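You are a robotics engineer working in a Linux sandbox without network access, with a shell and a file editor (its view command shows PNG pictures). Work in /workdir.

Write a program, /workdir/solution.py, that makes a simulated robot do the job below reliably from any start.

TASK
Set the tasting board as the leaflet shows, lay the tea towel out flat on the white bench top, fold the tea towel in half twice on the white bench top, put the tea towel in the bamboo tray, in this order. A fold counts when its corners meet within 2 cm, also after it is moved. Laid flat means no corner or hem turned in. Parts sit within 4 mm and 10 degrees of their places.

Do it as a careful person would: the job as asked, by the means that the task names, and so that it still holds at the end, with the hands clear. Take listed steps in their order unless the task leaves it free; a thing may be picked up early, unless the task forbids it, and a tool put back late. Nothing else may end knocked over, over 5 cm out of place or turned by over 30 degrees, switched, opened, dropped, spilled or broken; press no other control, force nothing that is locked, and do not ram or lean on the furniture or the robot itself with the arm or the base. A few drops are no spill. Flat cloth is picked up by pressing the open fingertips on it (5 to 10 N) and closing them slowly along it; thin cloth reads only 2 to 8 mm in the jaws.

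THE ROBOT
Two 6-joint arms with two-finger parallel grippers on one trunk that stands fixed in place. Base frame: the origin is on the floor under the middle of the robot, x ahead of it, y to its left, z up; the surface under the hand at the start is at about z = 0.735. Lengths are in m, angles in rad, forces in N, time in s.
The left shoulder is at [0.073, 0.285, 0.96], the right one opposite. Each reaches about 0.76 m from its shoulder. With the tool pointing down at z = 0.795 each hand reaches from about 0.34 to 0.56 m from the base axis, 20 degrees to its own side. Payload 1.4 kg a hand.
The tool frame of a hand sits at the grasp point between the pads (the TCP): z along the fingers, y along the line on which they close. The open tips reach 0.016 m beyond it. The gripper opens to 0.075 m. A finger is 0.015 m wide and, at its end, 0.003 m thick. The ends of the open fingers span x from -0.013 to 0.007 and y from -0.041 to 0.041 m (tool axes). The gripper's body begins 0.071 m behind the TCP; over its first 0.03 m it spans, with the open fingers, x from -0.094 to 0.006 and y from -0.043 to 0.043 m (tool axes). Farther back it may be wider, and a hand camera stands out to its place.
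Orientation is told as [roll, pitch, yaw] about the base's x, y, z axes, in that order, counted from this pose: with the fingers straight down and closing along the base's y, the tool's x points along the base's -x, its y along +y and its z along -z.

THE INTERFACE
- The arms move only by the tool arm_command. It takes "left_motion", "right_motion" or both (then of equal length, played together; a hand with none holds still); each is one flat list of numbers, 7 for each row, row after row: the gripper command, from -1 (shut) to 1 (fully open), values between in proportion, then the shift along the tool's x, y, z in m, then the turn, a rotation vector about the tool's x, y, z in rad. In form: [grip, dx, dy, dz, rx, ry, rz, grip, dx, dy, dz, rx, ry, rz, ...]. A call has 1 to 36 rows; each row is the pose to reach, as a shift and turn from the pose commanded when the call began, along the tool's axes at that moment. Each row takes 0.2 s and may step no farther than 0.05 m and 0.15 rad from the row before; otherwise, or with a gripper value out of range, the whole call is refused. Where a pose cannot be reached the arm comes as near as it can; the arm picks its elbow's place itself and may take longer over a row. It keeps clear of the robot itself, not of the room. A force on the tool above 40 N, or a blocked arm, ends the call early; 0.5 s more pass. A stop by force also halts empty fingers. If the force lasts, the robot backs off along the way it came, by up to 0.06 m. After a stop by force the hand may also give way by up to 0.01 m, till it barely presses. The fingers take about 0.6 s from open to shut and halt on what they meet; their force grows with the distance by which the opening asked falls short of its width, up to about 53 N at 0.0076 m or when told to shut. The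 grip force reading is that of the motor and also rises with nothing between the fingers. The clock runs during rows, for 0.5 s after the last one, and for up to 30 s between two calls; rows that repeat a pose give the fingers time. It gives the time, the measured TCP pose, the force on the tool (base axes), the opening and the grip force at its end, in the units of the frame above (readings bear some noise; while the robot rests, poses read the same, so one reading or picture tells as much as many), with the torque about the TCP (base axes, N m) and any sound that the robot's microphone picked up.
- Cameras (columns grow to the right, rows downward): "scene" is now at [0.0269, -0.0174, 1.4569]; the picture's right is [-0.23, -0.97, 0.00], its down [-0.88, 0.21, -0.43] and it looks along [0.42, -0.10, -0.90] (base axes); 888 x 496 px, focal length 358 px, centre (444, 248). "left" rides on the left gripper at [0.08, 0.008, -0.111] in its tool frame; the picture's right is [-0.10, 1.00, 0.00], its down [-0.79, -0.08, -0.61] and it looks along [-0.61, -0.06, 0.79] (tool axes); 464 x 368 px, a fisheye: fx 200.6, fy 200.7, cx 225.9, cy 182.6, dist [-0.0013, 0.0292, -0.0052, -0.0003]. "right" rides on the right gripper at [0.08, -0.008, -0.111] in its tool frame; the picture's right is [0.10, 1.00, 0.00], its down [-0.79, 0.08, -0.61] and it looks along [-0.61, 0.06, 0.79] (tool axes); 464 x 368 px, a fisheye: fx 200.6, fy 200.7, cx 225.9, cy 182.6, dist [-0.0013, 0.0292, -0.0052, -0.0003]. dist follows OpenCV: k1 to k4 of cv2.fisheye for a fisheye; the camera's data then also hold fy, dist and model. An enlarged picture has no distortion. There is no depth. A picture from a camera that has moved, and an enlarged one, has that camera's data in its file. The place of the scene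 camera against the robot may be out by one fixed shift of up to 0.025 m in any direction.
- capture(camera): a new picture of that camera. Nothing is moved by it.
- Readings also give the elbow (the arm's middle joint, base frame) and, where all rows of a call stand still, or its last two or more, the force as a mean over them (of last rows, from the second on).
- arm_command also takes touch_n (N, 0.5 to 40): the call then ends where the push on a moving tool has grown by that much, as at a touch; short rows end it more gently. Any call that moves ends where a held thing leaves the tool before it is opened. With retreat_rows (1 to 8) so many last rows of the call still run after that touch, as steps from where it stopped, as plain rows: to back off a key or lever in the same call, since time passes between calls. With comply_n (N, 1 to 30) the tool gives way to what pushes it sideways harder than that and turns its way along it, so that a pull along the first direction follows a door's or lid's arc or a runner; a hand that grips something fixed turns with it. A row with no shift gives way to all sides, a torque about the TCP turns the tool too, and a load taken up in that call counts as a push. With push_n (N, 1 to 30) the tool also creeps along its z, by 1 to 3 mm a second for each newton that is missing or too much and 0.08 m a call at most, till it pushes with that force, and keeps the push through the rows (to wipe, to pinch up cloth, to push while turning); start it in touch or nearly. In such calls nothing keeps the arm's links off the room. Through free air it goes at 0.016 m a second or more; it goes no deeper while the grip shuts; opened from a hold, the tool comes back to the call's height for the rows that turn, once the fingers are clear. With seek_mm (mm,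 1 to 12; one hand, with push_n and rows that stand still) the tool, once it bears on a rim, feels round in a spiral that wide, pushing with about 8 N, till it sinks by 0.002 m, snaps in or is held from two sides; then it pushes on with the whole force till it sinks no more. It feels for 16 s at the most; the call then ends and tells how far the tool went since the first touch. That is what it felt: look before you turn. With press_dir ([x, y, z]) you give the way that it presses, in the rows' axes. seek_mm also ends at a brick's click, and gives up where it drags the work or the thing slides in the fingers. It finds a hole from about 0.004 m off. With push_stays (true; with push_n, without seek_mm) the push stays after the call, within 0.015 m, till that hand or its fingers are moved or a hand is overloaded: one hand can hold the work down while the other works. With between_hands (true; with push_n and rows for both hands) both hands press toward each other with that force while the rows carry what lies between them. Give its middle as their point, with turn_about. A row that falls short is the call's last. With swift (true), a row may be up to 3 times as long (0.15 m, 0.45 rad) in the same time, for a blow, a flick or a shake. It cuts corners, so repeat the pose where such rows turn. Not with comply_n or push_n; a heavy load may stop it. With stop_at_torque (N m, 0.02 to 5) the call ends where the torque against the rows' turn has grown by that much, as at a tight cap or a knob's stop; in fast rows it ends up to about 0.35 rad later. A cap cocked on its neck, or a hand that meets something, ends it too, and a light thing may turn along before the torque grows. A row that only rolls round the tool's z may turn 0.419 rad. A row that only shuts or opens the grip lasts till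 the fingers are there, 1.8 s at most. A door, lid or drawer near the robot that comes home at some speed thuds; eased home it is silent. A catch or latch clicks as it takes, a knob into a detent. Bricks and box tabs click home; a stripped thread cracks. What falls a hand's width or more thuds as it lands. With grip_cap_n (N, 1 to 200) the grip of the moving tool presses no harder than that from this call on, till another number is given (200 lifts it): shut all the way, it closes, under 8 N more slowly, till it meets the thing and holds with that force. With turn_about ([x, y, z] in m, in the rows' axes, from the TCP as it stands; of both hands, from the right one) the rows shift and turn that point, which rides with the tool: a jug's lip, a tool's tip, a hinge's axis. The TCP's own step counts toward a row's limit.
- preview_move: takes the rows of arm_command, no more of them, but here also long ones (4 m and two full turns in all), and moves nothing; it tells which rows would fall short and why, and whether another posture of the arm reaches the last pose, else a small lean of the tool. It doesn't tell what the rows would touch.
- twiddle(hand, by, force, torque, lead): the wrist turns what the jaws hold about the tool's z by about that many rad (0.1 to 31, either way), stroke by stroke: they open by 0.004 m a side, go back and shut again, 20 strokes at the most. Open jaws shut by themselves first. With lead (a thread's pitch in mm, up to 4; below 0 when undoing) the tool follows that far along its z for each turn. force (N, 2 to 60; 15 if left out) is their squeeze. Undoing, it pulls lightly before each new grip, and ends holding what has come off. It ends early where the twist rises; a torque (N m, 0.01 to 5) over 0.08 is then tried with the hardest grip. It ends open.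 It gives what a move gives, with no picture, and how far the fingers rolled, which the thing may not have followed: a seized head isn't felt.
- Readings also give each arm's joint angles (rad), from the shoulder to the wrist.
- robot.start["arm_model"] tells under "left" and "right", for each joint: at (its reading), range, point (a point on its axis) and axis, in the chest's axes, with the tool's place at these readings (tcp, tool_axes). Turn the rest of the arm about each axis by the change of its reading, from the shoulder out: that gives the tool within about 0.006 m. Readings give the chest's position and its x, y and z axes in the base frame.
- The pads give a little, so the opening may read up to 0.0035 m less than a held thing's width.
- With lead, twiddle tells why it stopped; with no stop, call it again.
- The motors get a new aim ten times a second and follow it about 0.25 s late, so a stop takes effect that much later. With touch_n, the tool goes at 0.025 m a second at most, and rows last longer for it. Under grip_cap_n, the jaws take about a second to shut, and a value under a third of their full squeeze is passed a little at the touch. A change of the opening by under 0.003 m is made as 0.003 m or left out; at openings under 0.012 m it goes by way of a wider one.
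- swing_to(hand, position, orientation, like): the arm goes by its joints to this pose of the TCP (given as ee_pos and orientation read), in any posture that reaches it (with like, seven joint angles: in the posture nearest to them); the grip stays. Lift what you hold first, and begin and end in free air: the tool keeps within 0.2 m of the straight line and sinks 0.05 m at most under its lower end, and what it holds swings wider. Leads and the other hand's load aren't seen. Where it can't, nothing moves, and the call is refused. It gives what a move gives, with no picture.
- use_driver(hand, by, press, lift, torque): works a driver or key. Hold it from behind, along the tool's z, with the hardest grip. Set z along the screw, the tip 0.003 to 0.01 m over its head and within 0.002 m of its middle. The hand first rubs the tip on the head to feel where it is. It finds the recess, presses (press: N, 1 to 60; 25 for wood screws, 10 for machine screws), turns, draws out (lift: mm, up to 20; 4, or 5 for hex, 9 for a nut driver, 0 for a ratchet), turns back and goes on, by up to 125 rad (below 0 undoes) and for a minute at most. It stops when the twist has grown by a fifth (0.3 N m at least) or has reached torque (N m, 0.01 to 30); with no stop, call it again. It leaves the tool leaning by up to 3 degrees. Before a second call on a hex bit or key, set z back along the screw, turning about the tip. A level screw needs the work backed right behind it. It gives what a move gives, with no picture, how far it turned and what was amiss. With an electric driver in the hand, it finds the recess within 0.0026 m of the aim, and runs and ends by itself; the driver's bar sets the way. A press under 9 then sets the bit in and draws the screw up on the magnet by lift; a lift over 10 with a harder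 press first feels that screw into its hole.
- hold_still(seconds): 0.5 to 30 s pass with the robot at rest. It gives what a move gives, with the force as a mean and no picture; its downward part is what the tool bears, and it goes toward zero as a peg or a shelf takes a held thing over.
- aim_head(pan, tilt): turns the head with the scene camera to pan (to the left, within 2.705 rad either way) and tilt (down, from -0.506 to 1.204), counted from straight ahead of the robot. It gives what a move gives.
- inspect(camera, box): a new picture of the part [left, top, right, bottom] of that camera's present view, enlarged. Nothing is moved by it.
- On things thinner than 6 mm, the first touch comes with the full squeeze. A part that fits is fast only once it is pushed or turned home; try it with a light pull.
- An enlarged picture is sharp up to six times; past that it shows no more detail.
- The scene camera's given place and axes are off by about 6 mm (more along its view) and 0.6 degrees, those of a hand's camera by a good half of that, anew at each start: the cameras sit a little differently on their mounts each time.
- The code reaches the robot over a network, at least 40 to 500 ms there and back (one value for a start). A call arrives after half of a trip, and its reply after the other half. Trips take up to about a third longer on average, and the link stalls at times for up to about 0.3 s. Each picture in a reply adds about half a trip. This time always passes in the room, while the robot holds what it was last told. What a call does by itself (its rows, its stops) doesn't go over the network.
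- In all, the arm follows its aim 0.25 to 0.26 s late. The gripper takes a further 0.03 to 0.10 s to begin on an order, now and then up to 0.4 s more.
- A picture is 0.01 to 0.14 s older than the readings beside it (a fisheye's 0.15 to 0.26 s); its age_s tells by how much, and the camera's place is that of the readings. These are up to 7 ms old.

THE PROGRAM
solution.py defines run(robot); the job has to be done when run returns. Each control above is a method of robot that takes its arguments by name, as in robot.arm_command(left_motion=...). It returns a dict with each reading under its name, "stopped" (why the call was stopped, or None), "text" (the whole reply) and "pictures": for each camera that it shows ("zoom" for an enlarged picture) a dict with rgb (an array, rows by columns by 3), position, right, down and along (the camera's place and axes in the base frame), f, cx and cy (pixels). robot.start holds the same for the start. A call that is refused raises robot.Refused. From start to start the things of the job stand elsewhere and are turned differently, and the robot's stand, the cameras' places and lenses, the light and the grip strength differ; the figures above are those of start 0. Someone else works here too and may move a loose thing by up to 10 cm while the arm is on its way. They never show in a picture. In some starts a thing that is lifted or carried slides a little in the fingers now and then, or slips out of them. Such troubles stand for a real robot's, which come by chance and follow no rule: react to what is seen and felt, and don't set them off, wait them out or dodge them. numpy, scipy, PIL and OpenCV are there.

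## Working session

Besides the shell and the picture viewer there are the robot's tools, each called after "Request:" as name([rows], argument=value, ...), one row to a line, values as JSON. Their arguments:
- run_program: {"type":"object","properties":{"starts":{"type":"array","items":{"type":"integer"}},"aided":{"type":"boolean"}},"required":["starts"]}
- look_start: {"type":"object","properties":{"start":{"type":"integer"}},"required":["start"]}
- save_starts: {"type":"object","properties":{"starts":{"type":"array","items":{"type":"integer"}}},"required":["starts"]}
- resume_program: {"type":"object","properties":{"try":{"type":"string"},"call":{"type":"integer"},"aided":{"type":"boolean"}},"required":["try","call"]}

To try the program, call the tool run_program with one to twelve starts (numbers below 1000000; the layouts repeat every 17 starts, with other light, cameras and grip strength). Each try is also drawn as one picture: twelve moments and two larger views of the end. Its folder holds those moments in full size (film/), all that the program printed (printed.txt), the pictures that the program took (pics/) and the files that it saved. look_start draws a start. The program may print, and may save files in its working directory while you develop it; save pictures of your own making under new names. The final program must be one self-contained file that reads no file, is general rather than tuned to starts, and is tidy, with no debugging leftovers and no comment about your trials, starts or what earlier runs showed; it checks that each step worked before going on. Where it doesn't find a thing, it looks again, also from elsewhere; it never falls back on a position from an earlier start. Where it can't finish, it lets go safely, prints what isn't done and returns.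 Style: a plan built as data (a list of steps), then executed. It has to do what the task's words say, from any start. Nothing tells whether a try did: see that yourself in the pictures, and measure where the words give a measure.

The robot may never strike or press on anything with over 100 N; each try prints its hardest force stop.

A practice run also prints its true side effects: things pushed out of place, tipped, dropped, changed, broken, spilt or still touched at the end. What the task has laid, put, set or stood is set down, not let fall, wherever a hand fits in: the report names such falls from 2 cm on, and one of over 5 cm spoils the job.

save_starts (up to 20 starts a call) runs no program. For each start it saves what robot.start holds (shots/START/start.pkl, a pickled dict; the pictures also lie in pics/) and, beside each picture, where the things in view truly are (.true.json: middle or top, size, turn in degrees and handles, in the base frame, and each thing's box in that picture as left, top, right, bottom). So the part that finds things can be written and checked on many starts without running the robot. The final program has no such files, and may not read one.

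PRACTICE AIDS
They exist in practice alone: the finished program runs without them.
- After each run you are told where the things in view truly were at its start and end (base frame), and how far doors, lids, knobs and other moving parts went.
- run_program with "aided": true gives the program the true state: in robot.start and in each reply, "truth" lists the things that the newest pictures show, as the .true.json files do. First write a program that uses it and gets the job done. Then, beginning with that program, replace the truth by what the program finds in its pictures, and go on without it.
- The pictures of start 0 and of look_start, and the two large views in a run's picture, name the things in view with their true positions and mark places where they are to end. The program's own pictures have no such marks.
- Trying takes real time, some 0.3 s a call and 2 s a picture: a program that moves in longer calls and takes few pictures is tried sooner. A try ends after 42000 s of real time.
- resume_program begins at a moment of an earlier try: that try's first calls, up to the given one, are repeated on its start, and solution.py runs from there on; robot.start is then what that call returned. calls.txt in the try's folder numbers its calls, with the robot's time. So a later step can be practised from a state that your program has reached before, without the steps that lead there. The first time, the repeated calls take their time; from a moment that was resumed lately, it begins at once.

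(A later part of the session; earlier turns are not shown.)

View /workdir/pics/m0.png

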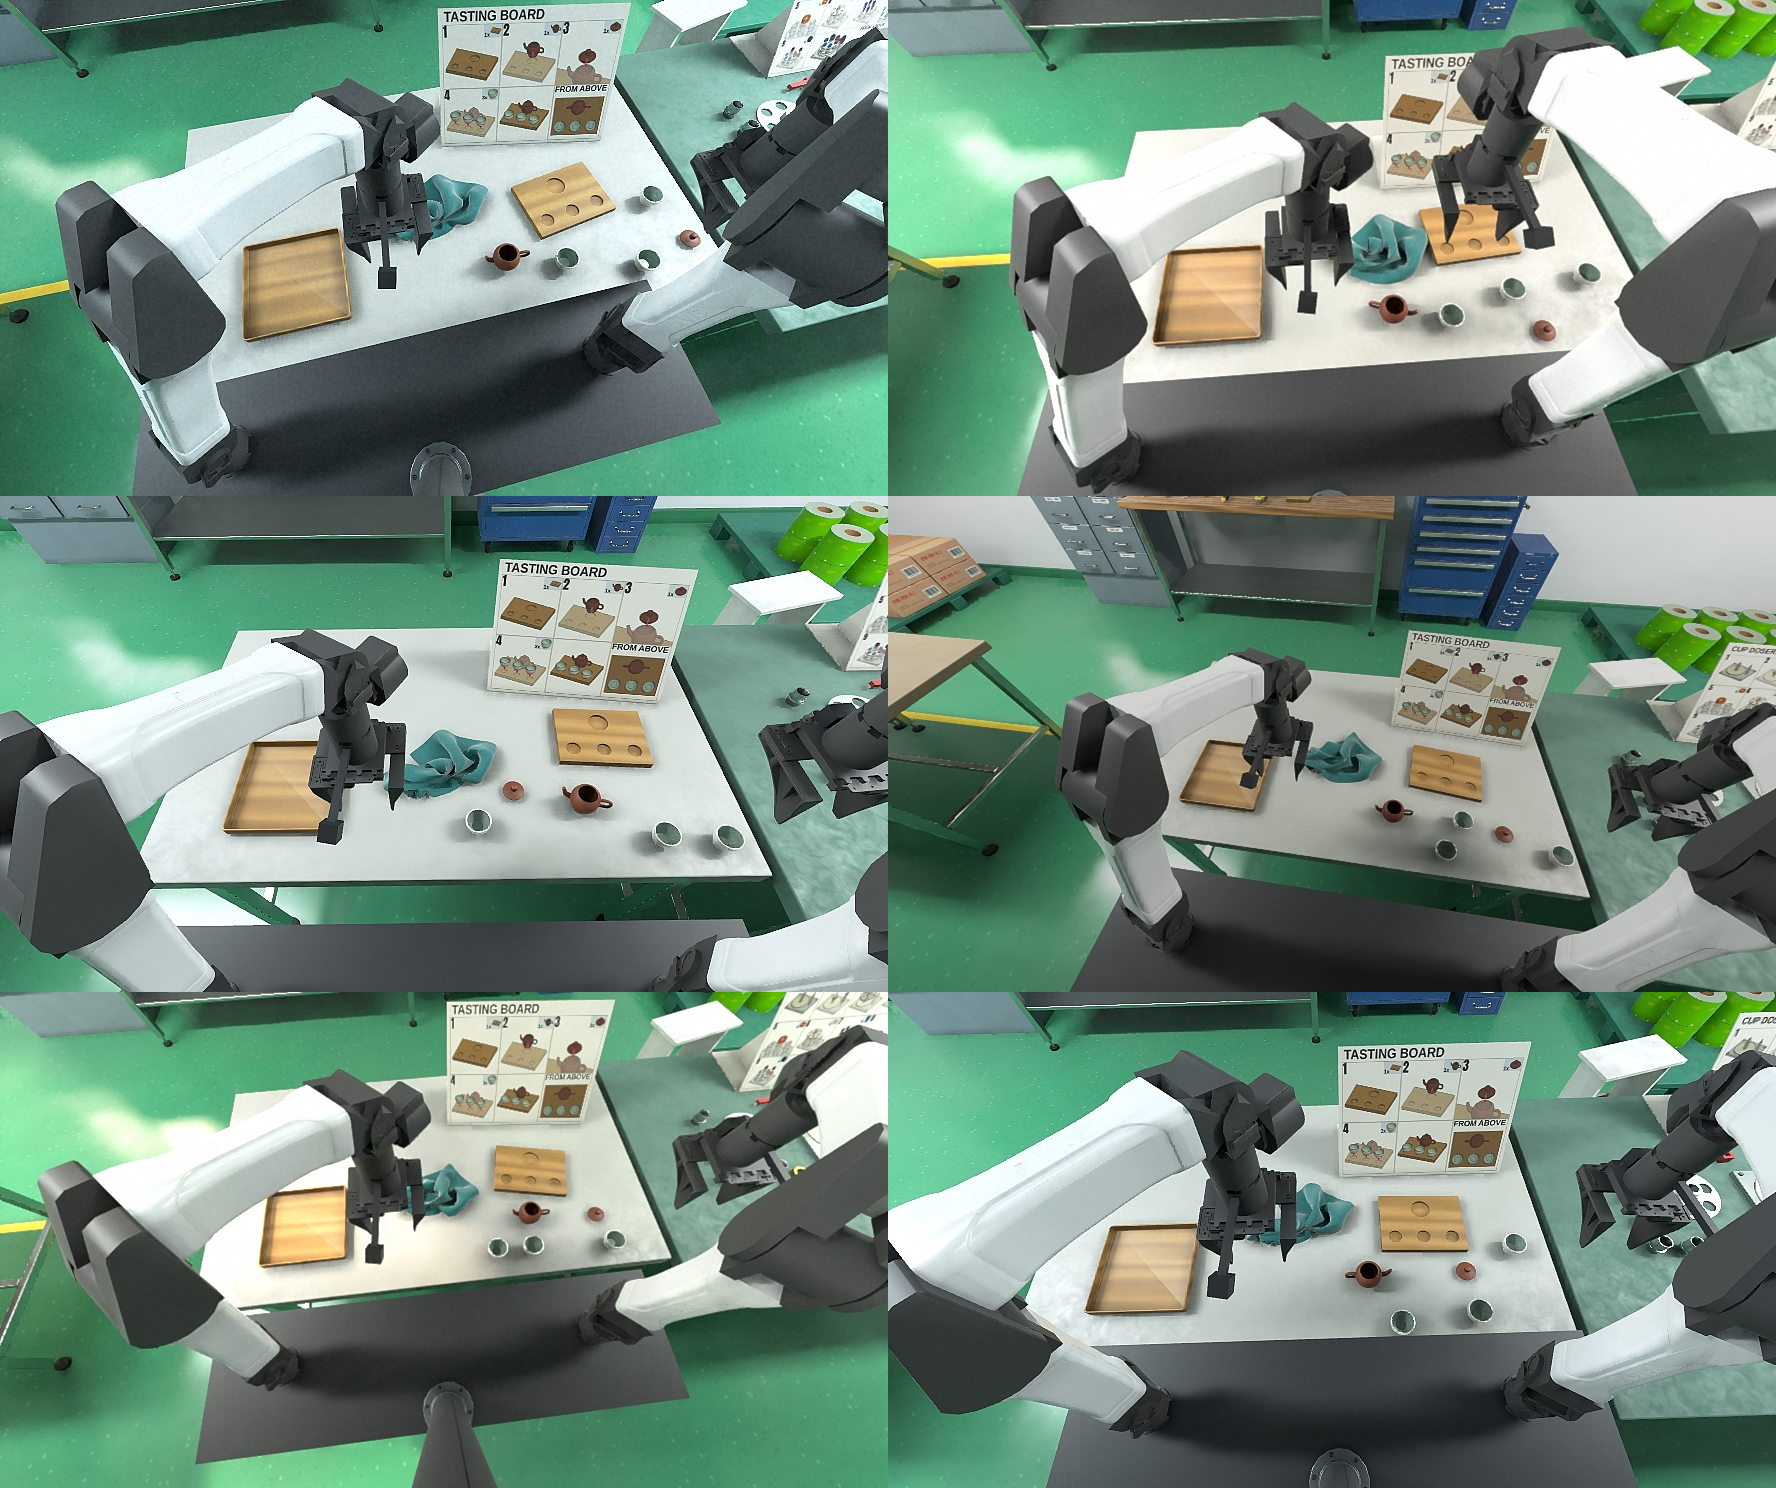

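View /workdir/pics/m1.png

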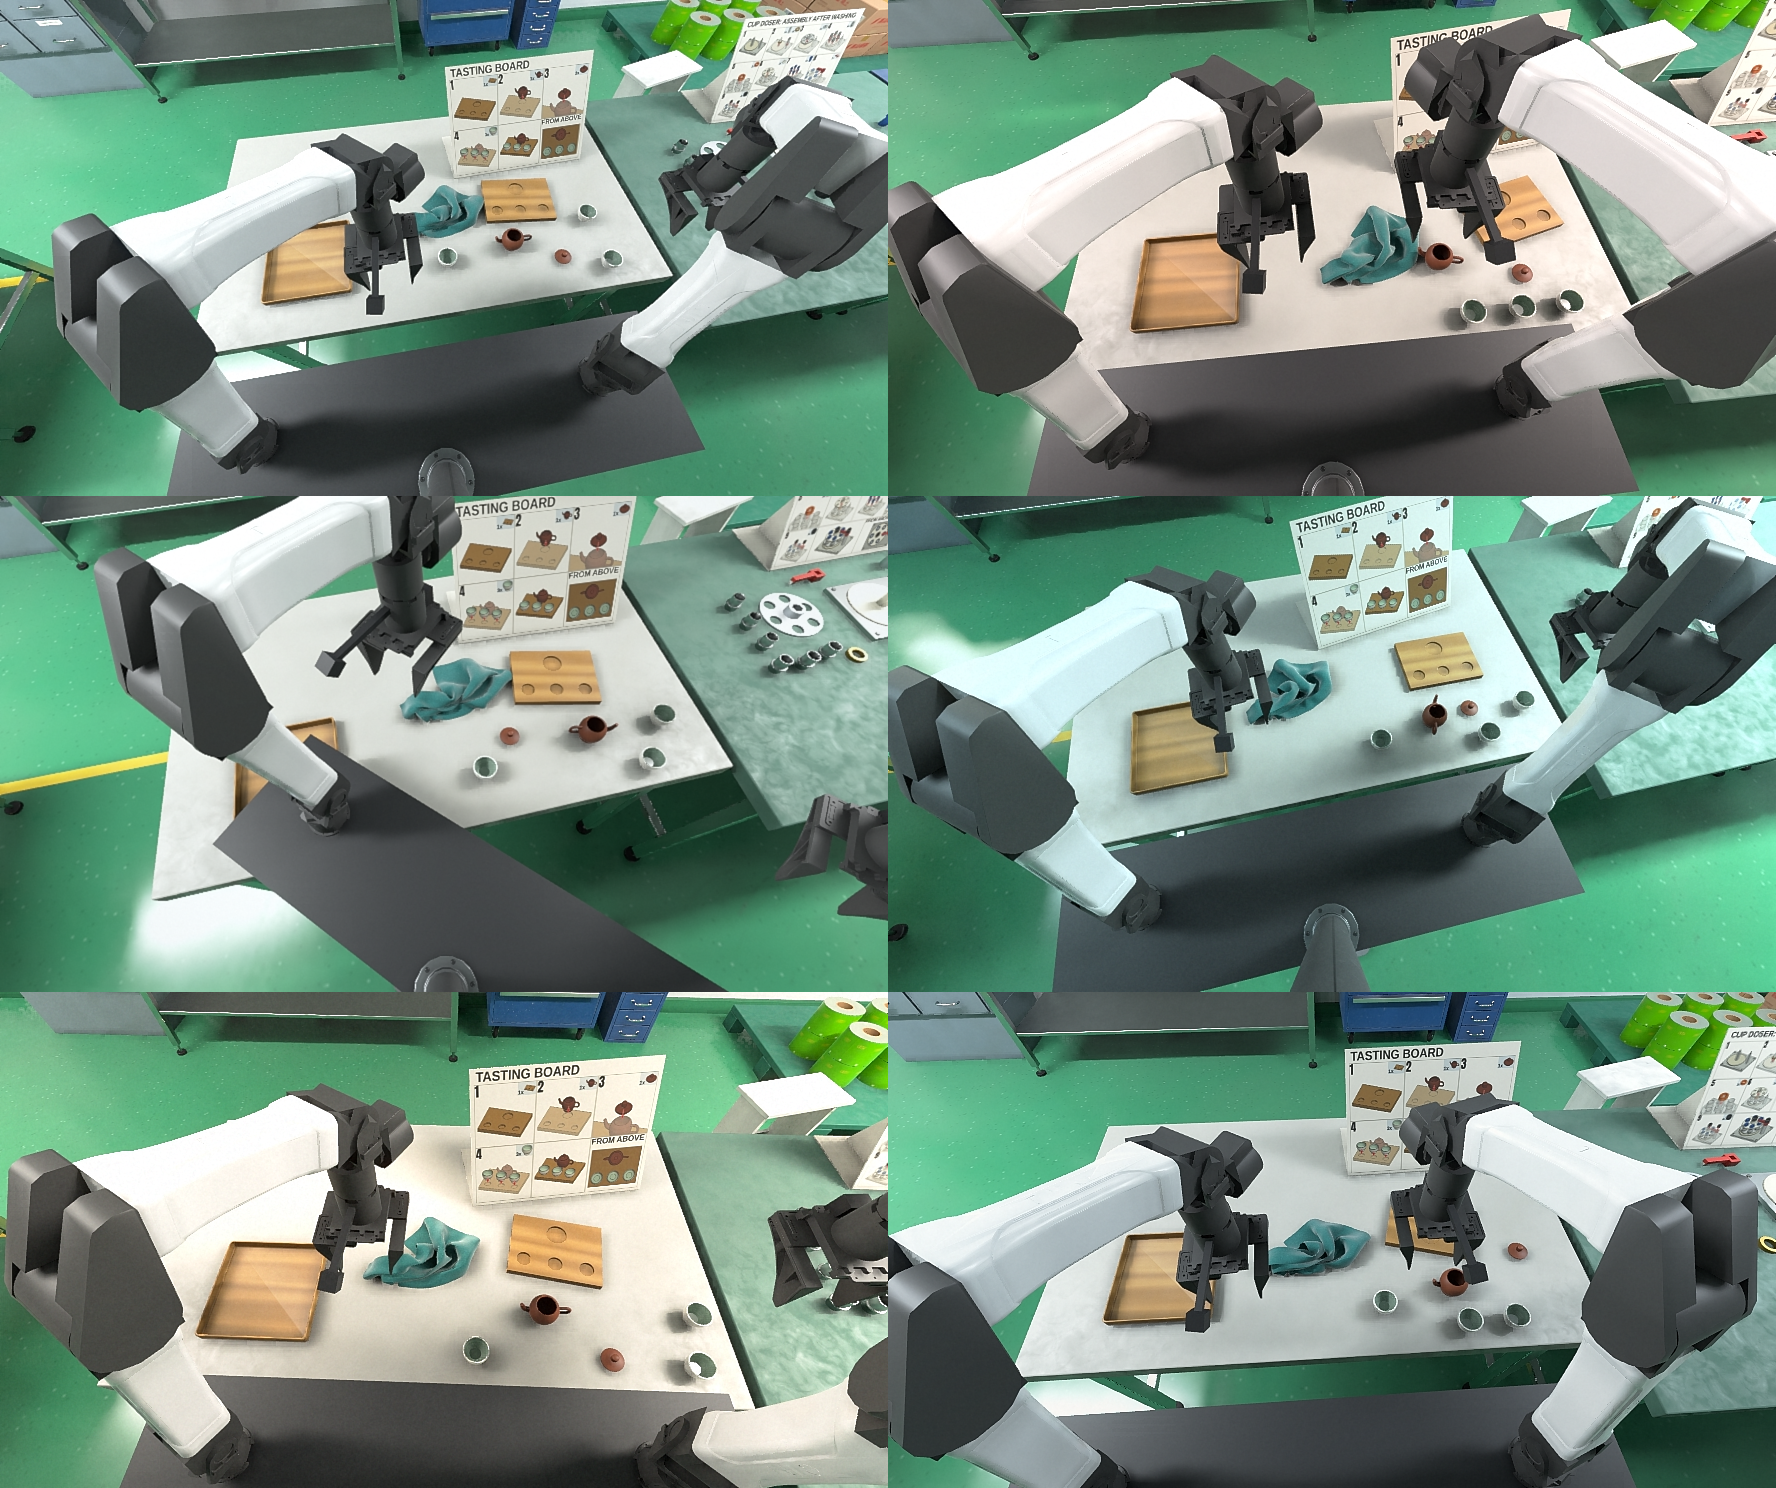

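View /workdir/pics/m2.png

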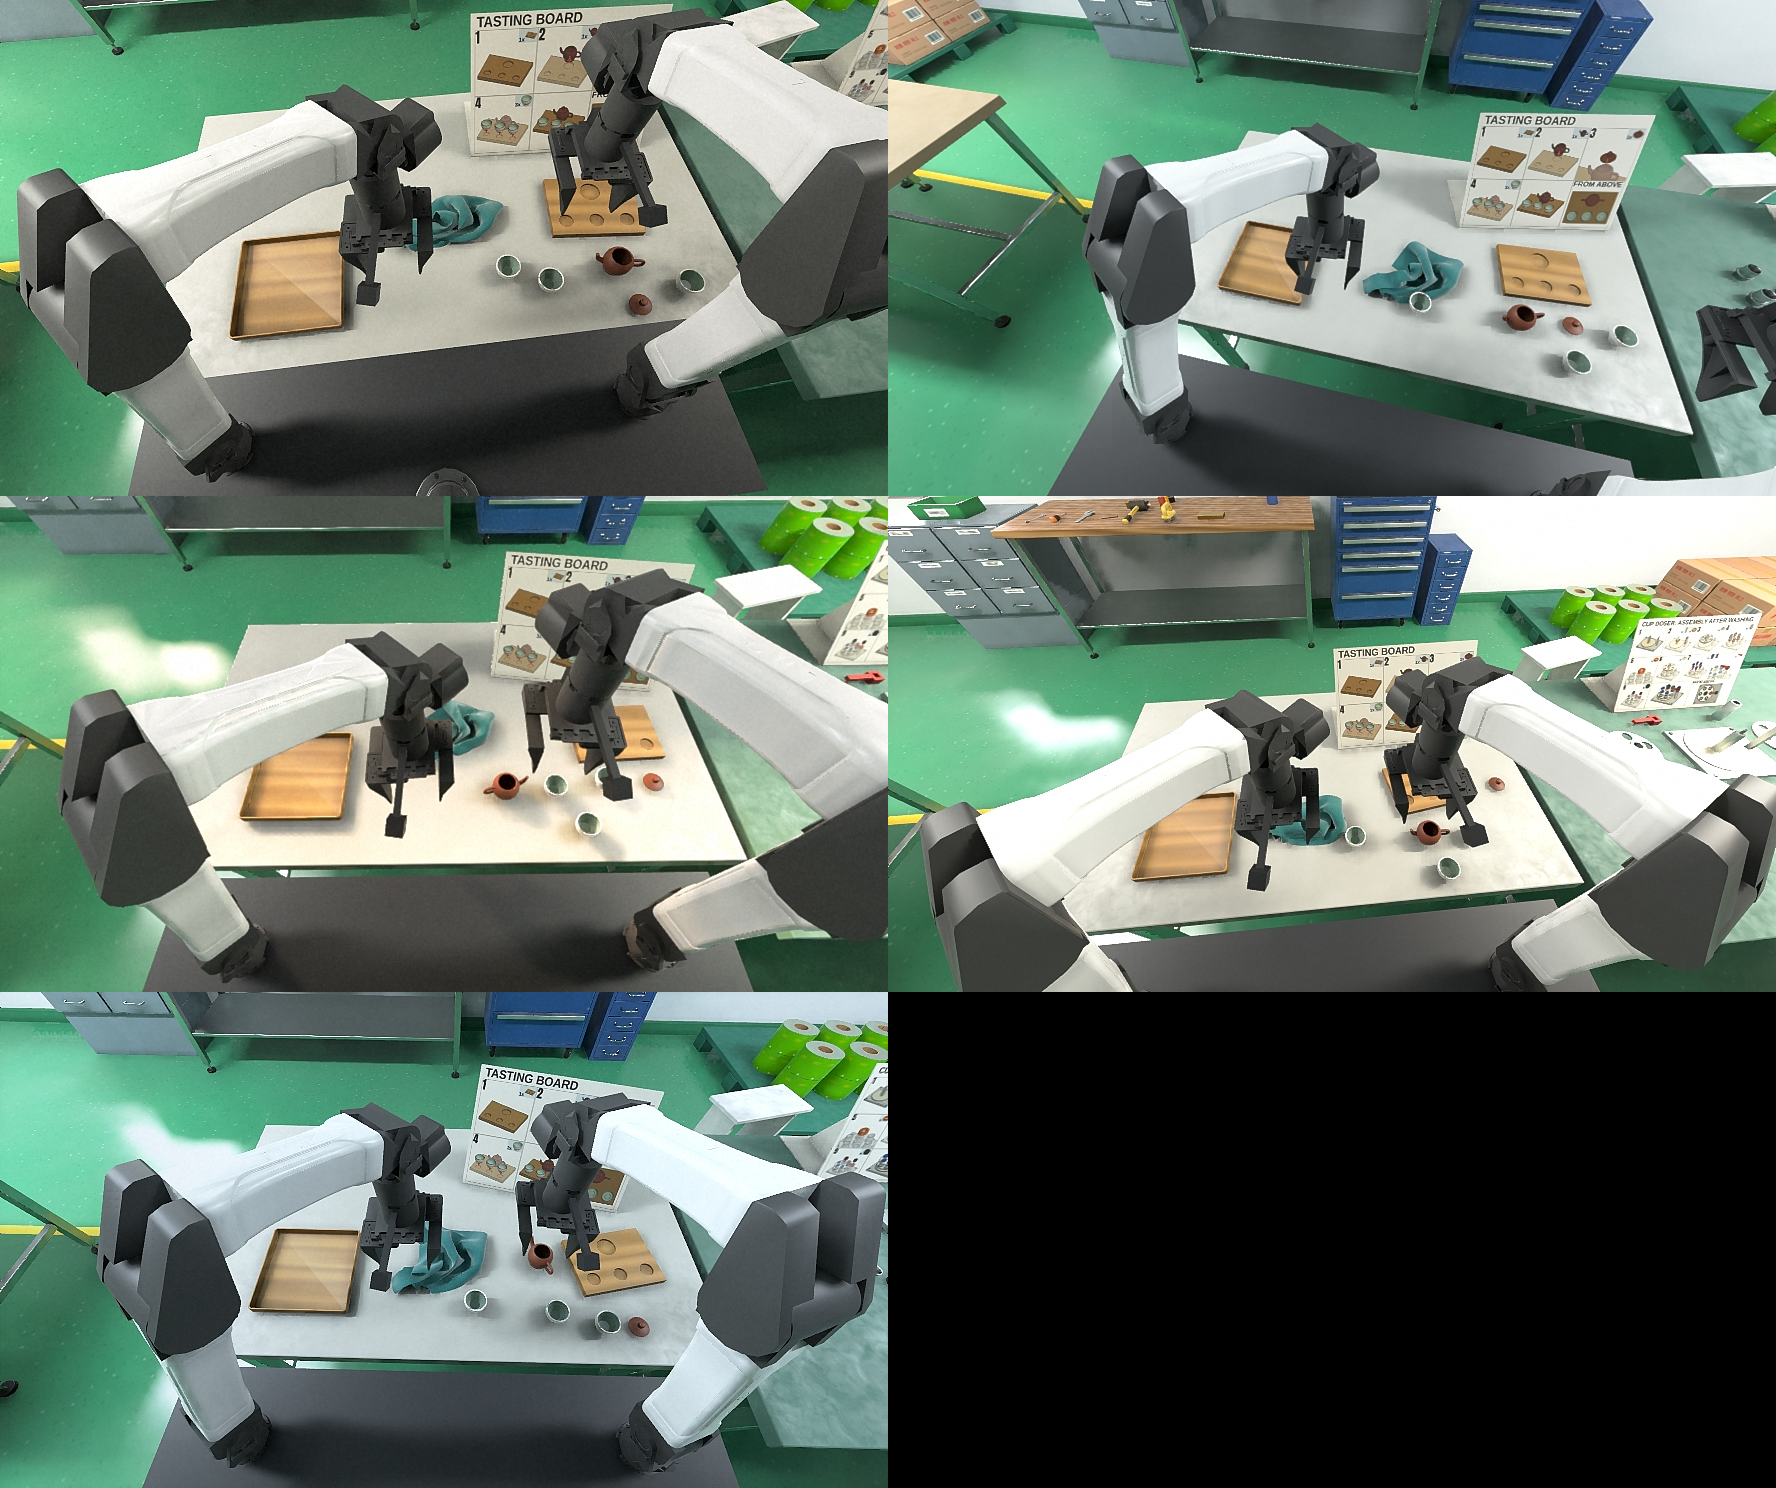

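```bash
cd /workdir; cat > solution.py <<'EOF'
import numpy as np, os, time, pickle
def run(robot):
    print(os.getcwd(), os.listdir('.'), os.path.exists('/workdir/shots'))
    s=robot.start
    print([k for k in s.keys()])
    print(s.get('truth'))
    r=robot.swing_to(hand='left',position=[0.25,0.5,0.98],orientation=[0,0,0])
    print(r['text'])
    r=robot.capture(camera='scene')
    print(r['text'], r.keys())
    for box in ([430,0,640,150],[550,75,610,145],[495,85,555,145],[545,15,630,90],[500,150,630,250],[480,235,590,285],[630,180,710,280],[370,150,510,260]):
        r=robot.inspect(camera='scene',box=box)
        p=r['pictures']['zoom']
        print({k:(v if k!='rgb' else v.shape) for k,v in p.items()})
    print(r['text'])
    r=robot.arm_command(right_motion=[1,0,0,0.02,0,0,0])
    print(r['text'], r['pictures'].keys())
    r=robot.preview_move(right_motion=[1,-0.5,0,0.1,0,0,0])
    print(r)
    r=robot.inspect(camera='right',box=[130,80,330,230])
    p=r['pictures']['zoom']
    print({k:(v if k!='rgb' else v.shape) for k,v in p.items()})
EOF
```

```text
(no output)
```

Request:
run_program(starts=[0], aided=true)

```text
start 0: the program ran to its end; ended at 4 s after 13 calls; force stops 0; side effects: none; picture: runs/002_start0/film.png
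truly, at the start (base frame, m): tasting board middle [0.426, -0.411, 0.743], turned -80.0 degrees; clay teapot middle [0.303, -0.228, 0.759], turned -94.0 degrees; teapot lid middle [0.256, -0.652, 0.748], turned 47.0 degrees; tasting cup middle [0.224, -0.519, 0.752], turned -142.0 degrees; tasting cup middle [0.268, -0.352, 0.752], turned -75.0 degrees; tasting cup middle [0.375, -0.608, 0.752], turned 158.0 degrees; tea towel middle [0.457, -0.099, 0.75], its own corners [[0.465, 0.023, 0.736], [0.414, -0.08, 0.736], [0.498, -0.199, 0.736], [0.527, -0.047, 0.736]], 32% lying open; white bench top top [0.52, -0.11, 0.735], turned -90.0 degrees; bamboo tray top [0.36, 0.225, 0.739], turned -90.0 degrees; bamboo tray middle [0.36, 0.225, 0.746], turned -90.0 degrees
truly, at the end (base frame, m): tasting board middle [0.426, -0.411, 0.743], turned -80.0 degrees; clay teapot middle [0.303, -0.228, 0.759], turned -94.0 degrees; teapot lid middle [0.256, -0.652, 0.748], turned 47.0 degrees; tasting cup middle [0.224, -0.519, 0.752], turned -142.0 degrees; tasting cup middle [0.268, -0.352, 0.752], turned -75.0 degrees; tasting cup middle [0.375, -0.608, 0.752], turned 158.0 degrees; tea towel middle [0.457, -0.099, 0.75], its own corners [[0.465, 0.023, 0.736], [0.414, -0.08, 0.736], [0.498, -0.199, 0.736], [0.527, -0.047, 0.736]], 32% lying open; white bench top top [0.52, -0.11, 0.735], turned -90.0 degrees; bamboo tray top [0.36, 0.225, 0.739], turned -90.0 degrees; bamboo tray middle [0.36, 0.225, 0.746], turned -90.0 degrees
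per_width: 0.075
right_finger_force: 0.0
right_joint angles: [-0.906, 0.065, 0.0, 1.831, 1.236, 1.574, -0.902]
right_elbow: [0.083, -0.3291, 1.2231]
right joints allow a turn about the tool's z of: [3.142, -1.047]
chest position: [-0.0, -0.0, 0.96]
chest axes: [[1.0, 0.0, 0.0], [0.0, 1.0, 0.0], [0.0, 0.0, 1.0]]
head pan, tilt: [-0.234, 1.122] dict_keys([])
{'stopped': None, 'text': 'right hand would fall short: row 1 (row 1: joint 4 at its end (1 is at the shoulder); short by 0.241 m and 0.0 rad; no clear posture reaches the last pose from here)', 'right hand would fall short': 'row 1 (row 1: joint 4 at its end (1 is at the shoulder); short by 0.241 m and 0.0 rad; no clear posture reaches the last pose from here)', 'truth': [{'name': 'tasting board', 'centre': [0.426, -0.411, 0.743], 'size': [0.2, 0.15, 0.016], 'yaw': -80.0, 'tilt': 0, 'foot_top_z': [0.735, 0.751]}, {'name': 'clay teapot', 'centre': [0.303, -0.228, 0.759], 'size': [0.104, 0.058, 0.048], 'yaw': -94.0, 'tilt': 0, 'foot_top_z': [0.735, 0.783]}, {'name': 'teapot lid', 'centre': [0.256, -0.652, 0.748], 'size': [0.044, 0.044, 0.027], 'yaw': 47.0, 'tilt': 0, 'foot_top_z': [0.735, 0.762]}, {'name': 'tasting cup', 'centre': [0.224, -0.519, 0.752], 'size': [0.05, 0.05, 0.035], 'yaw': -142.0, 'tilt': 0, 'foot_top_z': [0.735, 0.77]}, {'name': 'tasting cup', 'centre': [0.268, -0.352, 0.752], 'size': [0.05, 0.05, 0.035], 'yaw': -75.0, 'tilt': 0, 'foot_top_z': [0.735, 0.77]}, {'name': 'tasting cup', 'centre': [0.375, -0.608, 0.752], 'size': [0.05, 0.05, 0.035], 'yaw': 158.0, 'tilt': 0, 'foot_top_z': [0.735, 0.77]}, {'name': 'tea towel', 'centre': [0.457, -0.099, 0.75], 'corners': [[0.522, -0.215, 0.74], [0.465, 0.023, 0.736], [0.423, 0.022, 0.741], [0.473, -0.235, 0.746]], 'top_z': 0.779, 'own_corners': [[0.465, 0.023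, 0.736], [0.414, -0.08, 0.736], [0.498, -0.199, 0.736], [0.527, -0.047, 0.736]], 'lies_open': 0.32}, {'name': 'white bench top', 'top': [0.52, -0.11, 0.735], 'size': [1.16, 0.68], 'yaw': -90.0}, {'name': 'bamboo tray', 'top': [0.36, 0.225, 0.739], 'size': [0.2, 0.2], 'yaw': -90.0}, {'name': 'bamboo tray', 'centre': [0.36, 0.225, 0.746], 'size': [0.215, 0.215, 0.022], 'yaw': -90.0, 'tilt': 0, 'foot_top_z': [0.735, 0.757]}], 'pictures': {}}
{'position': array([ 0.1142, -0.5359,  1.0714]), 'right': array([-0.0932,  0.9956, -0.011 ]), 'down': array([0.7842, 0.0802, 0.6152]), 'along': array([ 0.6134,  0.0487, -0.7882]), 'f': 386.6, 'cx': 220.4, 'cy': 300.6, 'age_s': 0.242, 'rgb': (464, 464, 3)}
```

```bash
cd /workdir; ls -R runs/002_start0 | head -80; cat runs/002_start0/calls.txt; cut -c1-400 runs/002_start0/printed.txt | head -120
```

```text
runs/002_start0:
calls.txt
film
film.png
pics
printed.txt
solution.py

runs/002_start0/film:
00_0s.png
01_0s.png
02_0s.png
03_2s.png
04_2s.png
05_2s.png
06_2s.png
07_2s.png
08_2s.png
09_4s.png
10_4s.png
11_4s.png

runs/002_start0/pics:
000_left.json
000_left.png
000_right.json
000_right.png
000_scene.json
000_scene.png
002_scene.json
002_scene.png
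003_zoom.json
003_zoom.png
004_zoom.json
004_zoom.png
005_zoom.json
005_zoom.png
006_zoom.json
006_zoom.png
007_zoom.json
007_zoom.png
008_zoom.json
008_zoom.png
009_zoom.json
009_zoom.png
010_zoom.json
010_zoom.png
013_zoom.json
013_zoom.png
1 1.8 s swing_to
2 1.9 s capture
3 2.0 s inspect
4 2.1 s inspect
5 2.2 s inspect
6 2.4 s inspect
7 2.5 s inspect
8 2.6 s inspect
9 2.8 s inspect
10 2.9 s inspect
11 3.7 s arm_command
12 3.8 s preview_move
13 3.9 s inspect
/workdir/runs/002_start0 ['.link', 'solution.py', 'printed.txt', 'pics'] True
['stopped', 'text', 'clock', 'left_ee_pos', 'left_orientation', 'left_contact_force', 'left_moment', 'left_gripper_width', 'left_finger_force', 'left_joint angles', 'left_elbow', 'right_ee_pos', 'right_orientation', 'right_contact_force', 'right_moment', 'right_gripper_width', 'right_finger_force', 'right_joint angles', 'right_elbow', 'chest position', 'chest axes', 'head pan, tilt', 'truth', 'pic
[{'name': 'tasting board', 'centre': [0.426, -0.411, 0.743], 'size': [0.2, 0.15, 0.016], 'yaw': -80.0, 'tilt': 0, 'foot_top_z': [0.735, 0.751]}, {'name': 'clay teapot', 'centre': [0.303, -0.228, 0.759], 'size': [0.104, 0.058, 0.048], 'yaw': -94.0, 'tilt': 0, 'foot_top_z': [0.735, 0.783]}, {'name': 'teapot lid', 'centre': [0.256, -0.652, 0.748], 'size': [0.044, 0.044, 0.027], 'yaw': 47.0, 'tilt': 0
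clock: 1.8
left_ee_pos: [0.2535, 0.5041, 0.978]
left_orientation: [0.014, -0.002, 0.0]
left_contact_force: [2.6, 2.3, 0.6]
left_moment: [0.04, 0.02, 0.08]
left_gripper_width: 0.075
left_finger_force: 0.0
left_joint angles: [-0.703, 0.147, 0.0, 1.676, 1.309, 1.581, -0.703]
left_elbow: [0.1049, 0.3381, 1.221]
right_ee_pos: [0.1949, -0.5287, 0.9789]
right_orientation: [-0.007, -0.002, -0.004]
right_contact_force: [0.1, 0.1, 0.1]
right_moment: [0.01, 0.0, 0.0]
right_gripper_width: 0.075
right_finger_force: 0.0
right_joint angles: [-0.906, 0.065, 0.0, 1.763, 1.307, 1.574, -0.901]
right_elbow: [0.083, -0.3291, 1.2231]
chest position: [-0.0, -0.0, 0.96]
chest axes: [[1.0, 0.0002, 0.0], [-0.0002, 1.0, 0.0], [0.0, 0.0, 1.0]]
head pan, tilt: [-0.234, 1.122]
taken dict_keys(['stopped', 'text', 'taken', 'truth', 'pictures'])
{'position': array([ 0.0269, -0.0174,  1.4569]), 'right': array([-0.2315, -0.9728,  0.    ]), 'down': array([-0.8766,  0.2086, -0.4337]), 'along': array([ 0.4219, -0.1004, -0.901 ]), 'f': 1185.1, 'cx': 143.1, 'cy': 820.1, 'age_s': 0.047, 'rgb': (496, 888, 3)}
{'position': array([ 0.0269, -0.0174,  1.4569]), 'right': array([-0.2316, -0.9728,  0.    ]), 'down': array([-0.8766,  0.2087, -0.4337]), 'along': array([ 0.4219, -0.1004, -0.901 ]), 'f': 2539.4, 'cx': -519.7, 'cy': 1225.8, 'age_s': 0.033, 'rgb': (496, 888, 3)}
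{'position': array([ 0.0269, -0.0174,  1.4569]), 'right': array([-0.2316, -0.9728,  0.    ]), 'down': array([-0.8765,  0.2087, -0.4337]), 'along': array([ 0.4219, -0.1004, -0.901 ]), 'f': 2962.7, 'cx': -225.6, 'cy': 1347.5, 'age_s': 0.053, 'rgb': (496, 888, 3)}
{'position': array([ 0.0269, -0.0174,  1.4569]), 'right': array([-0.2316, -0.9728,  0.    ]), 'down': array([-0.8765,  0.2087, -0.4337]), 'along': array([ 0.4219, -0.1004, -0.901 ]), 'f': 2370.1, 'cx': -505.0, 'cy': 1540.9, 'age_s': 0.05, 'rgb': (496, 888, 3)}
{'position': array([ 0.0269, -0.0174,  1.4569]), 'right': array([-0.2316, -0.9728,  0.    ]), 'down': array([-0.8765,  0.2087, -0.4337]), 'along': array([ 0.4219, -0.1005, -0.901 ]), 'f': 1777.6, 'cx': -156.2, 'cy': 486.1, 'age_s': 0.023, 'rgb': (496, 888, 3)}
{'position': array([ 0.0269, -0.0174,  1.4569]), 'right': array([-0.2316, -0.9728,  0.    ]), 'down': array([-0.8765,  0.2087, -0.4337]), 'along': array([ 0.4219, -0.1005, -0.901 ]), 'f': 2893.2, 'cx': -290.6, 'cy': 151.1, 'age_s': 0.052, 'rgb': (496, 888, 3)}
{'position': array([ 0.0269, -0.0174,  1.4569]), 'right': array([-0.2316, -0.9728,  0.    ]), 'down': array([-0.8765,  0.2087, -0.4337]), 'along': array([ 0.4219, -0.1005, -0.901 ]), 'f': 1777.6, 'cx': -677.0, 'cy': 337.3, 'age_s': 0.049, 'rgb': (496, 888, 3)}
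{'position': array([ 0.0269, -0.0174,  1.4569]), 'right': array([-0.2316, -0.9728,  0.    ]), 'down': array([-0.8765,  0.2087, -0.4337]), 'along': array([ 0.4219, -0.1005, -0.901 ]), 'f': 1616.0, 'cx': 462.0, 'cy': 441.9, 'age_s': 0.035, 'rgb': (496, 888, 3)}
4.51 times; it has an f, cx and cy of its own
clock: 3.7
left_ee_pos: [0.2528, 0.5033, 0.9786]
left_orientation: [0.012, 0.0, 0.002]
left_contact_force: [3.8, 0.9, 0.7]
left_moment: [0.08, -0.02, 0.03]
left_gripper_width: 0.075
left_finger_force: 0.0
left_joint angles: [-0.705, 0.145, 0.0, 1.676, 1.314, 1.58, -0.703]
left_elbow: [0.104, 0.3381, 1.221]
right_ee_pos: [0.1953, -0.5292, 0.962]
right_orientation: [-0.01, -0.006, -0.003]
right_contact_force: [2.0, -1.1, 1.0]
right_moment: [0.04, 0.02, 0.02]
right_gripper_width: 0.075
right_finger_force: 0.0
right_joint angles: [-0.906, 0.065, 0.0, 1.831, 1.236, 1.574, -0.902]
right_elbow: [0.083, -0.3291, 1.2231]
right joints allow a turn about the tool's z of: [3.142, -1.047]
chest position: [-0.0, -0.0, 0.96]
chest axes: [[1.0, 0.0, 0.0], [0.0, 1.0, 0.0], [0.0, 0.0, 1.0]]
head pan, tilt: [-0.234, 1.122] dict_keys([])
{'stopped': None, 'text': 'right hand would fall short: row 1 (row 1: joint 4 at its end (1 is at the shoulder); short by 0.241 m and 0.0 rad; no clear posture reaches the last pose from here)', 'right hand would fall short': 'row 1 (row 1: joint 4 at its end (1 is at the shoulder); short by 0.241 m and 0.0 rad; no clear posture reaches the last pose from here)', 'truth': [{'name': 'tasting board'
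{'position': array([ 0.1142, -0.5359,  1.0714]), 'right': array([-0.0932,  0.9956, -0.011 ]), 'down': array([0.7842, 0.0802, 0.6152]), 'along': array([ 0.6134,  0.0487, -0.7882]), 'f': 386.6, 'cx': 220.4, 'cy': 300.6, 'age_s': 0.242, 'rgb': (464, 464, 3)}
```

```bash
cd /workdir; cat > mont.py <<'EOF'
import sys,cv2,numpy as np
def mont(files,out,cols=2,scale=1.0,label=False):
    ims=[cv2.imread(f) if isinstance(f,str) else f for f in files]
    ims=[cv2.resize(i,None,fx=scale,fy=scale,interpolation=cv2.INTER_AREA if scale<1 else cv2.INTER_CUBIC) for i in ims]
    h=max(i.shape[0] for i in ims);w=max(i.shape[1] for i in ims)
    rows=(len(ims)+cols-1)//cols
    M=np.zeros((rows*h,cols*w,3),np.uint8)
    for k,i in enumerate(ims):
        if label and isinstance(files[k],str): cv2.putText(i,files[k].split('/')[-1][:-4],(3,14),0,0.5,(0,0,255),1)
        M[k//cols*h:k//cols*h+i.shape[0],k%cols*w:k%cols*w+i.shape[1]]=i
    cv2.imwrite(out,M)
if __name__=='__main__':
    mont(sys.argv[4:],sys.argv[1],int(sys.argv[2]),float(sys.argv[3]),True)
EOF
P=runs/002_start0/pics; python3 mont.py pics/a.png 2 1 $P/003_zoom.png $P/004_zoom.png $P/007_zoom.png $P/008_zoom.png $P/009_zoom.png $P/010_zoom.png
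```

```text
(no output)
```

View /workdir/pics/a.png

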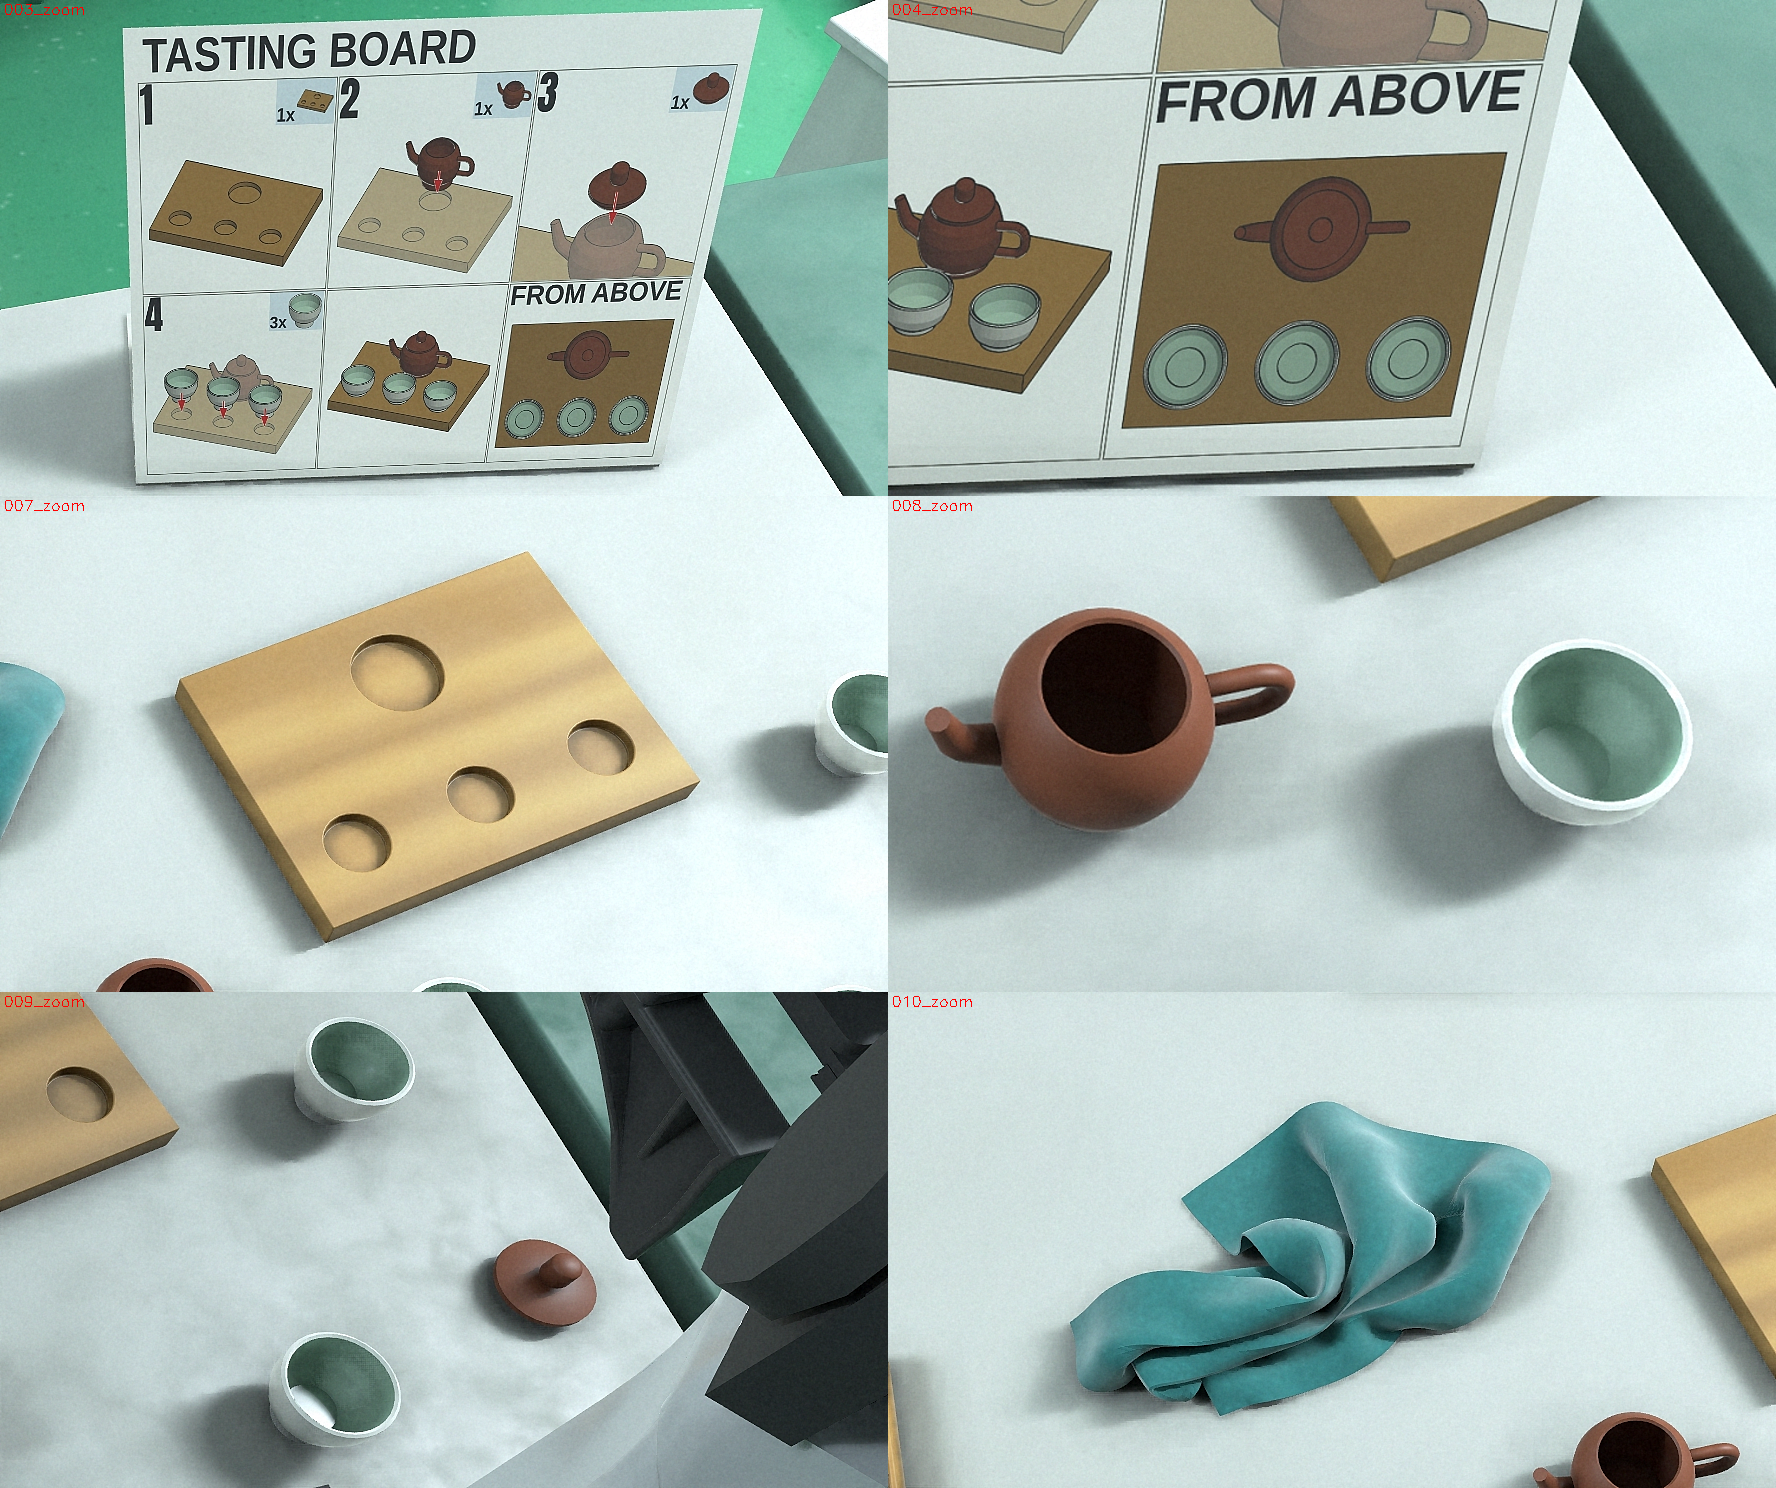

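```bash
cd /workdir; python3 -c "
import pickle,numpy as np
from scipy.spatial.transform import Rotation as Ro
np.set_printoptions(precision=4,suppress=True)
for s in (0,5,8):
  d=pickle.load(open(f'shots/{s}/start.pkl','rb'))
  for h in ('left','right'):
    m=d['arm_model'][h]
    P=np.array(m['point']);A=np.array(m['axis']);at=np.array(m['at']);tcp=np.array(m['tcp']);T=np.array(m['tool_axes'])
    # bring to q=0
    for j in range(7):
        if j==2: continue
        R=Ro.from_rotvec(A[j]/np.linalg.norm(A[j])*(-at[j])).as_matrix()
        P[j+1:]=(P[j+1:]-P[j])@R.T+P[j];A[j+1:]=A[j+1:]@R.T;tcp=R@(tcp-P[j])+P[j];T=T@R.T
    print(s,h);print(np.hstack([P,A]));print(tcp,T.ravel())
"
```

```text
0 left
[[ 0.06    0.3    -0.0409  0.      0.     -1.    ]
 [ 0.08    0.2999  0.      0.0001  1.      0.    ]
 [ 0.08    0.2999  0.      0.      0.      0.    ]
 [ 0.08    0.3     0.2639  0.0001  1.      0.    ]
 [ 0.0199  0.3     0.509   0.0001  1.     -0.    ]
 [-0.0196  0.3     0.583  -1.      0.     -0.0002]
 [ 0.0199  0.2647  0.583   0.      1.     -0.    ]]
[0.0639 0.1336 0.583 ] [ 1.     -0.0001  0.0002 -0.0003 -0.0001  1.     -0.     -1.      0.    ]
0 right
[[ 0.06   -0.3    -0.0409  0.      0.      1.    ]
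 [ 0.08   -0.2999  0.      0.      1.      0.    ]
 [ 0.08   -0.2999  0.      0.      0.      0.    ]
 [ 0.08   -0.3     0.264   0.      1.      0.    ]
 [ 0.02   -0.3     0.5091  0.      1.     -0.    ]
 [-0.0195 -0.3     0.5831  1.      0.      0.    ]
 [ 0.0199 -0.2647  0.5831 -0.0001  1.     -0.    ]]
[ 0.0639 -0.1337  0.5831] [ 1.      0.      0.      0.     -0.0001 -1.     -0.0001  1.     -0.    ]
5 left
[[ 0.06    0.3    -0.0409  0.      0.     -1.    ]
 [ 0.08    0.3     0.      0.      1.      0.    ]
 [ 0.08    0.3     0.      0.      0.      0.    ]
 [ 0.08    0.2999  0.264   0.      1.     -0.    ]
 [ 0.02    0.3     0.509   0.      1.     -0.    ]
 [-0.0195  0.3     0.583  -1.      0.      0.0001]
 [ 0.0201  0.2647  0.583  -0.      1.      0.    ]]
[0.0641 0.1336 0.583 ] [ 1.     -0.      0.     -0.     -0.0001  1.      0.     -1.     -0.    ]
5 right
[[ 0.06   -0.3    -0.0409  0.      0.      1.    ]
 [ 0.08   -0.3     0.     -0.      1.      0.    ]
 [ 0.08   -0.3     0.      0.      0.      0.    ]
 [ 0.08   -0.3     0.264  -0.      1.      0.    ]
 [ 0.0199 -0.3     0.509  -0.      1.     -0.    ]
 [-0.0195 -0.3     0.5831  1.      0.     -0.    ]
 [ 0.02   -0.2647  0.5831 -0.      1.      0.0001]]
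[ 0.064  -0.1337  0.5831] [ 1.      0.     -0.0001 -0.      0.0001 -1.     -0.      1.      0.0001]
8 left
[[ 0.06    0.3    -0.0409  0.      0.     -1.    ]
 [ 0.08    0.3     0.      0.      1.      0.    ]
 [ 0.08    0.3     0.      0.      0.      0.    ]
 [ 0.08    0.3     0.264   0.      1.      0.    ]
 [ 0.02    0.3     0.5089  0.      1.      0.    ]
 [-0.0195  0.3     0.583  -1.      0.      0.    ]
 [ 0.02    0.2648  0.5831  0.      1.      0.    ]]
[0.064  0.1337 0.583 ] [ 1.     -0.     -0.0001  0.0001 -0.      1.     -0.     -1.     -0.    ]
8 right
[[ 0.06   -0.3    -0.0409  0.      0.      1.    ]
 [ 0.08   -0.3    -0.     -0.0001  1.      0.    ]
 [ 0.08   -0.3    -0.      0.      0.      0.    ]
 [ 0.08   -0.3     0.264  -0.0001  1.     -0.    ]
 [ 0.0201 -0.3     0.5089 -0.0001  1.     -0.    ]
 [-0.0195 -0.3     0.5829  1.      0.0001  0.    ]
 [ 0.02   -0.2647  0.5829 -0.0001  1.     -0.0001]]
[ 0.064  -0.1336  0.5828] [ 1.      0.0001  0.0001  0.0001 -0.0001 -1.0001 -0.0001  1.     -0.0001]
```

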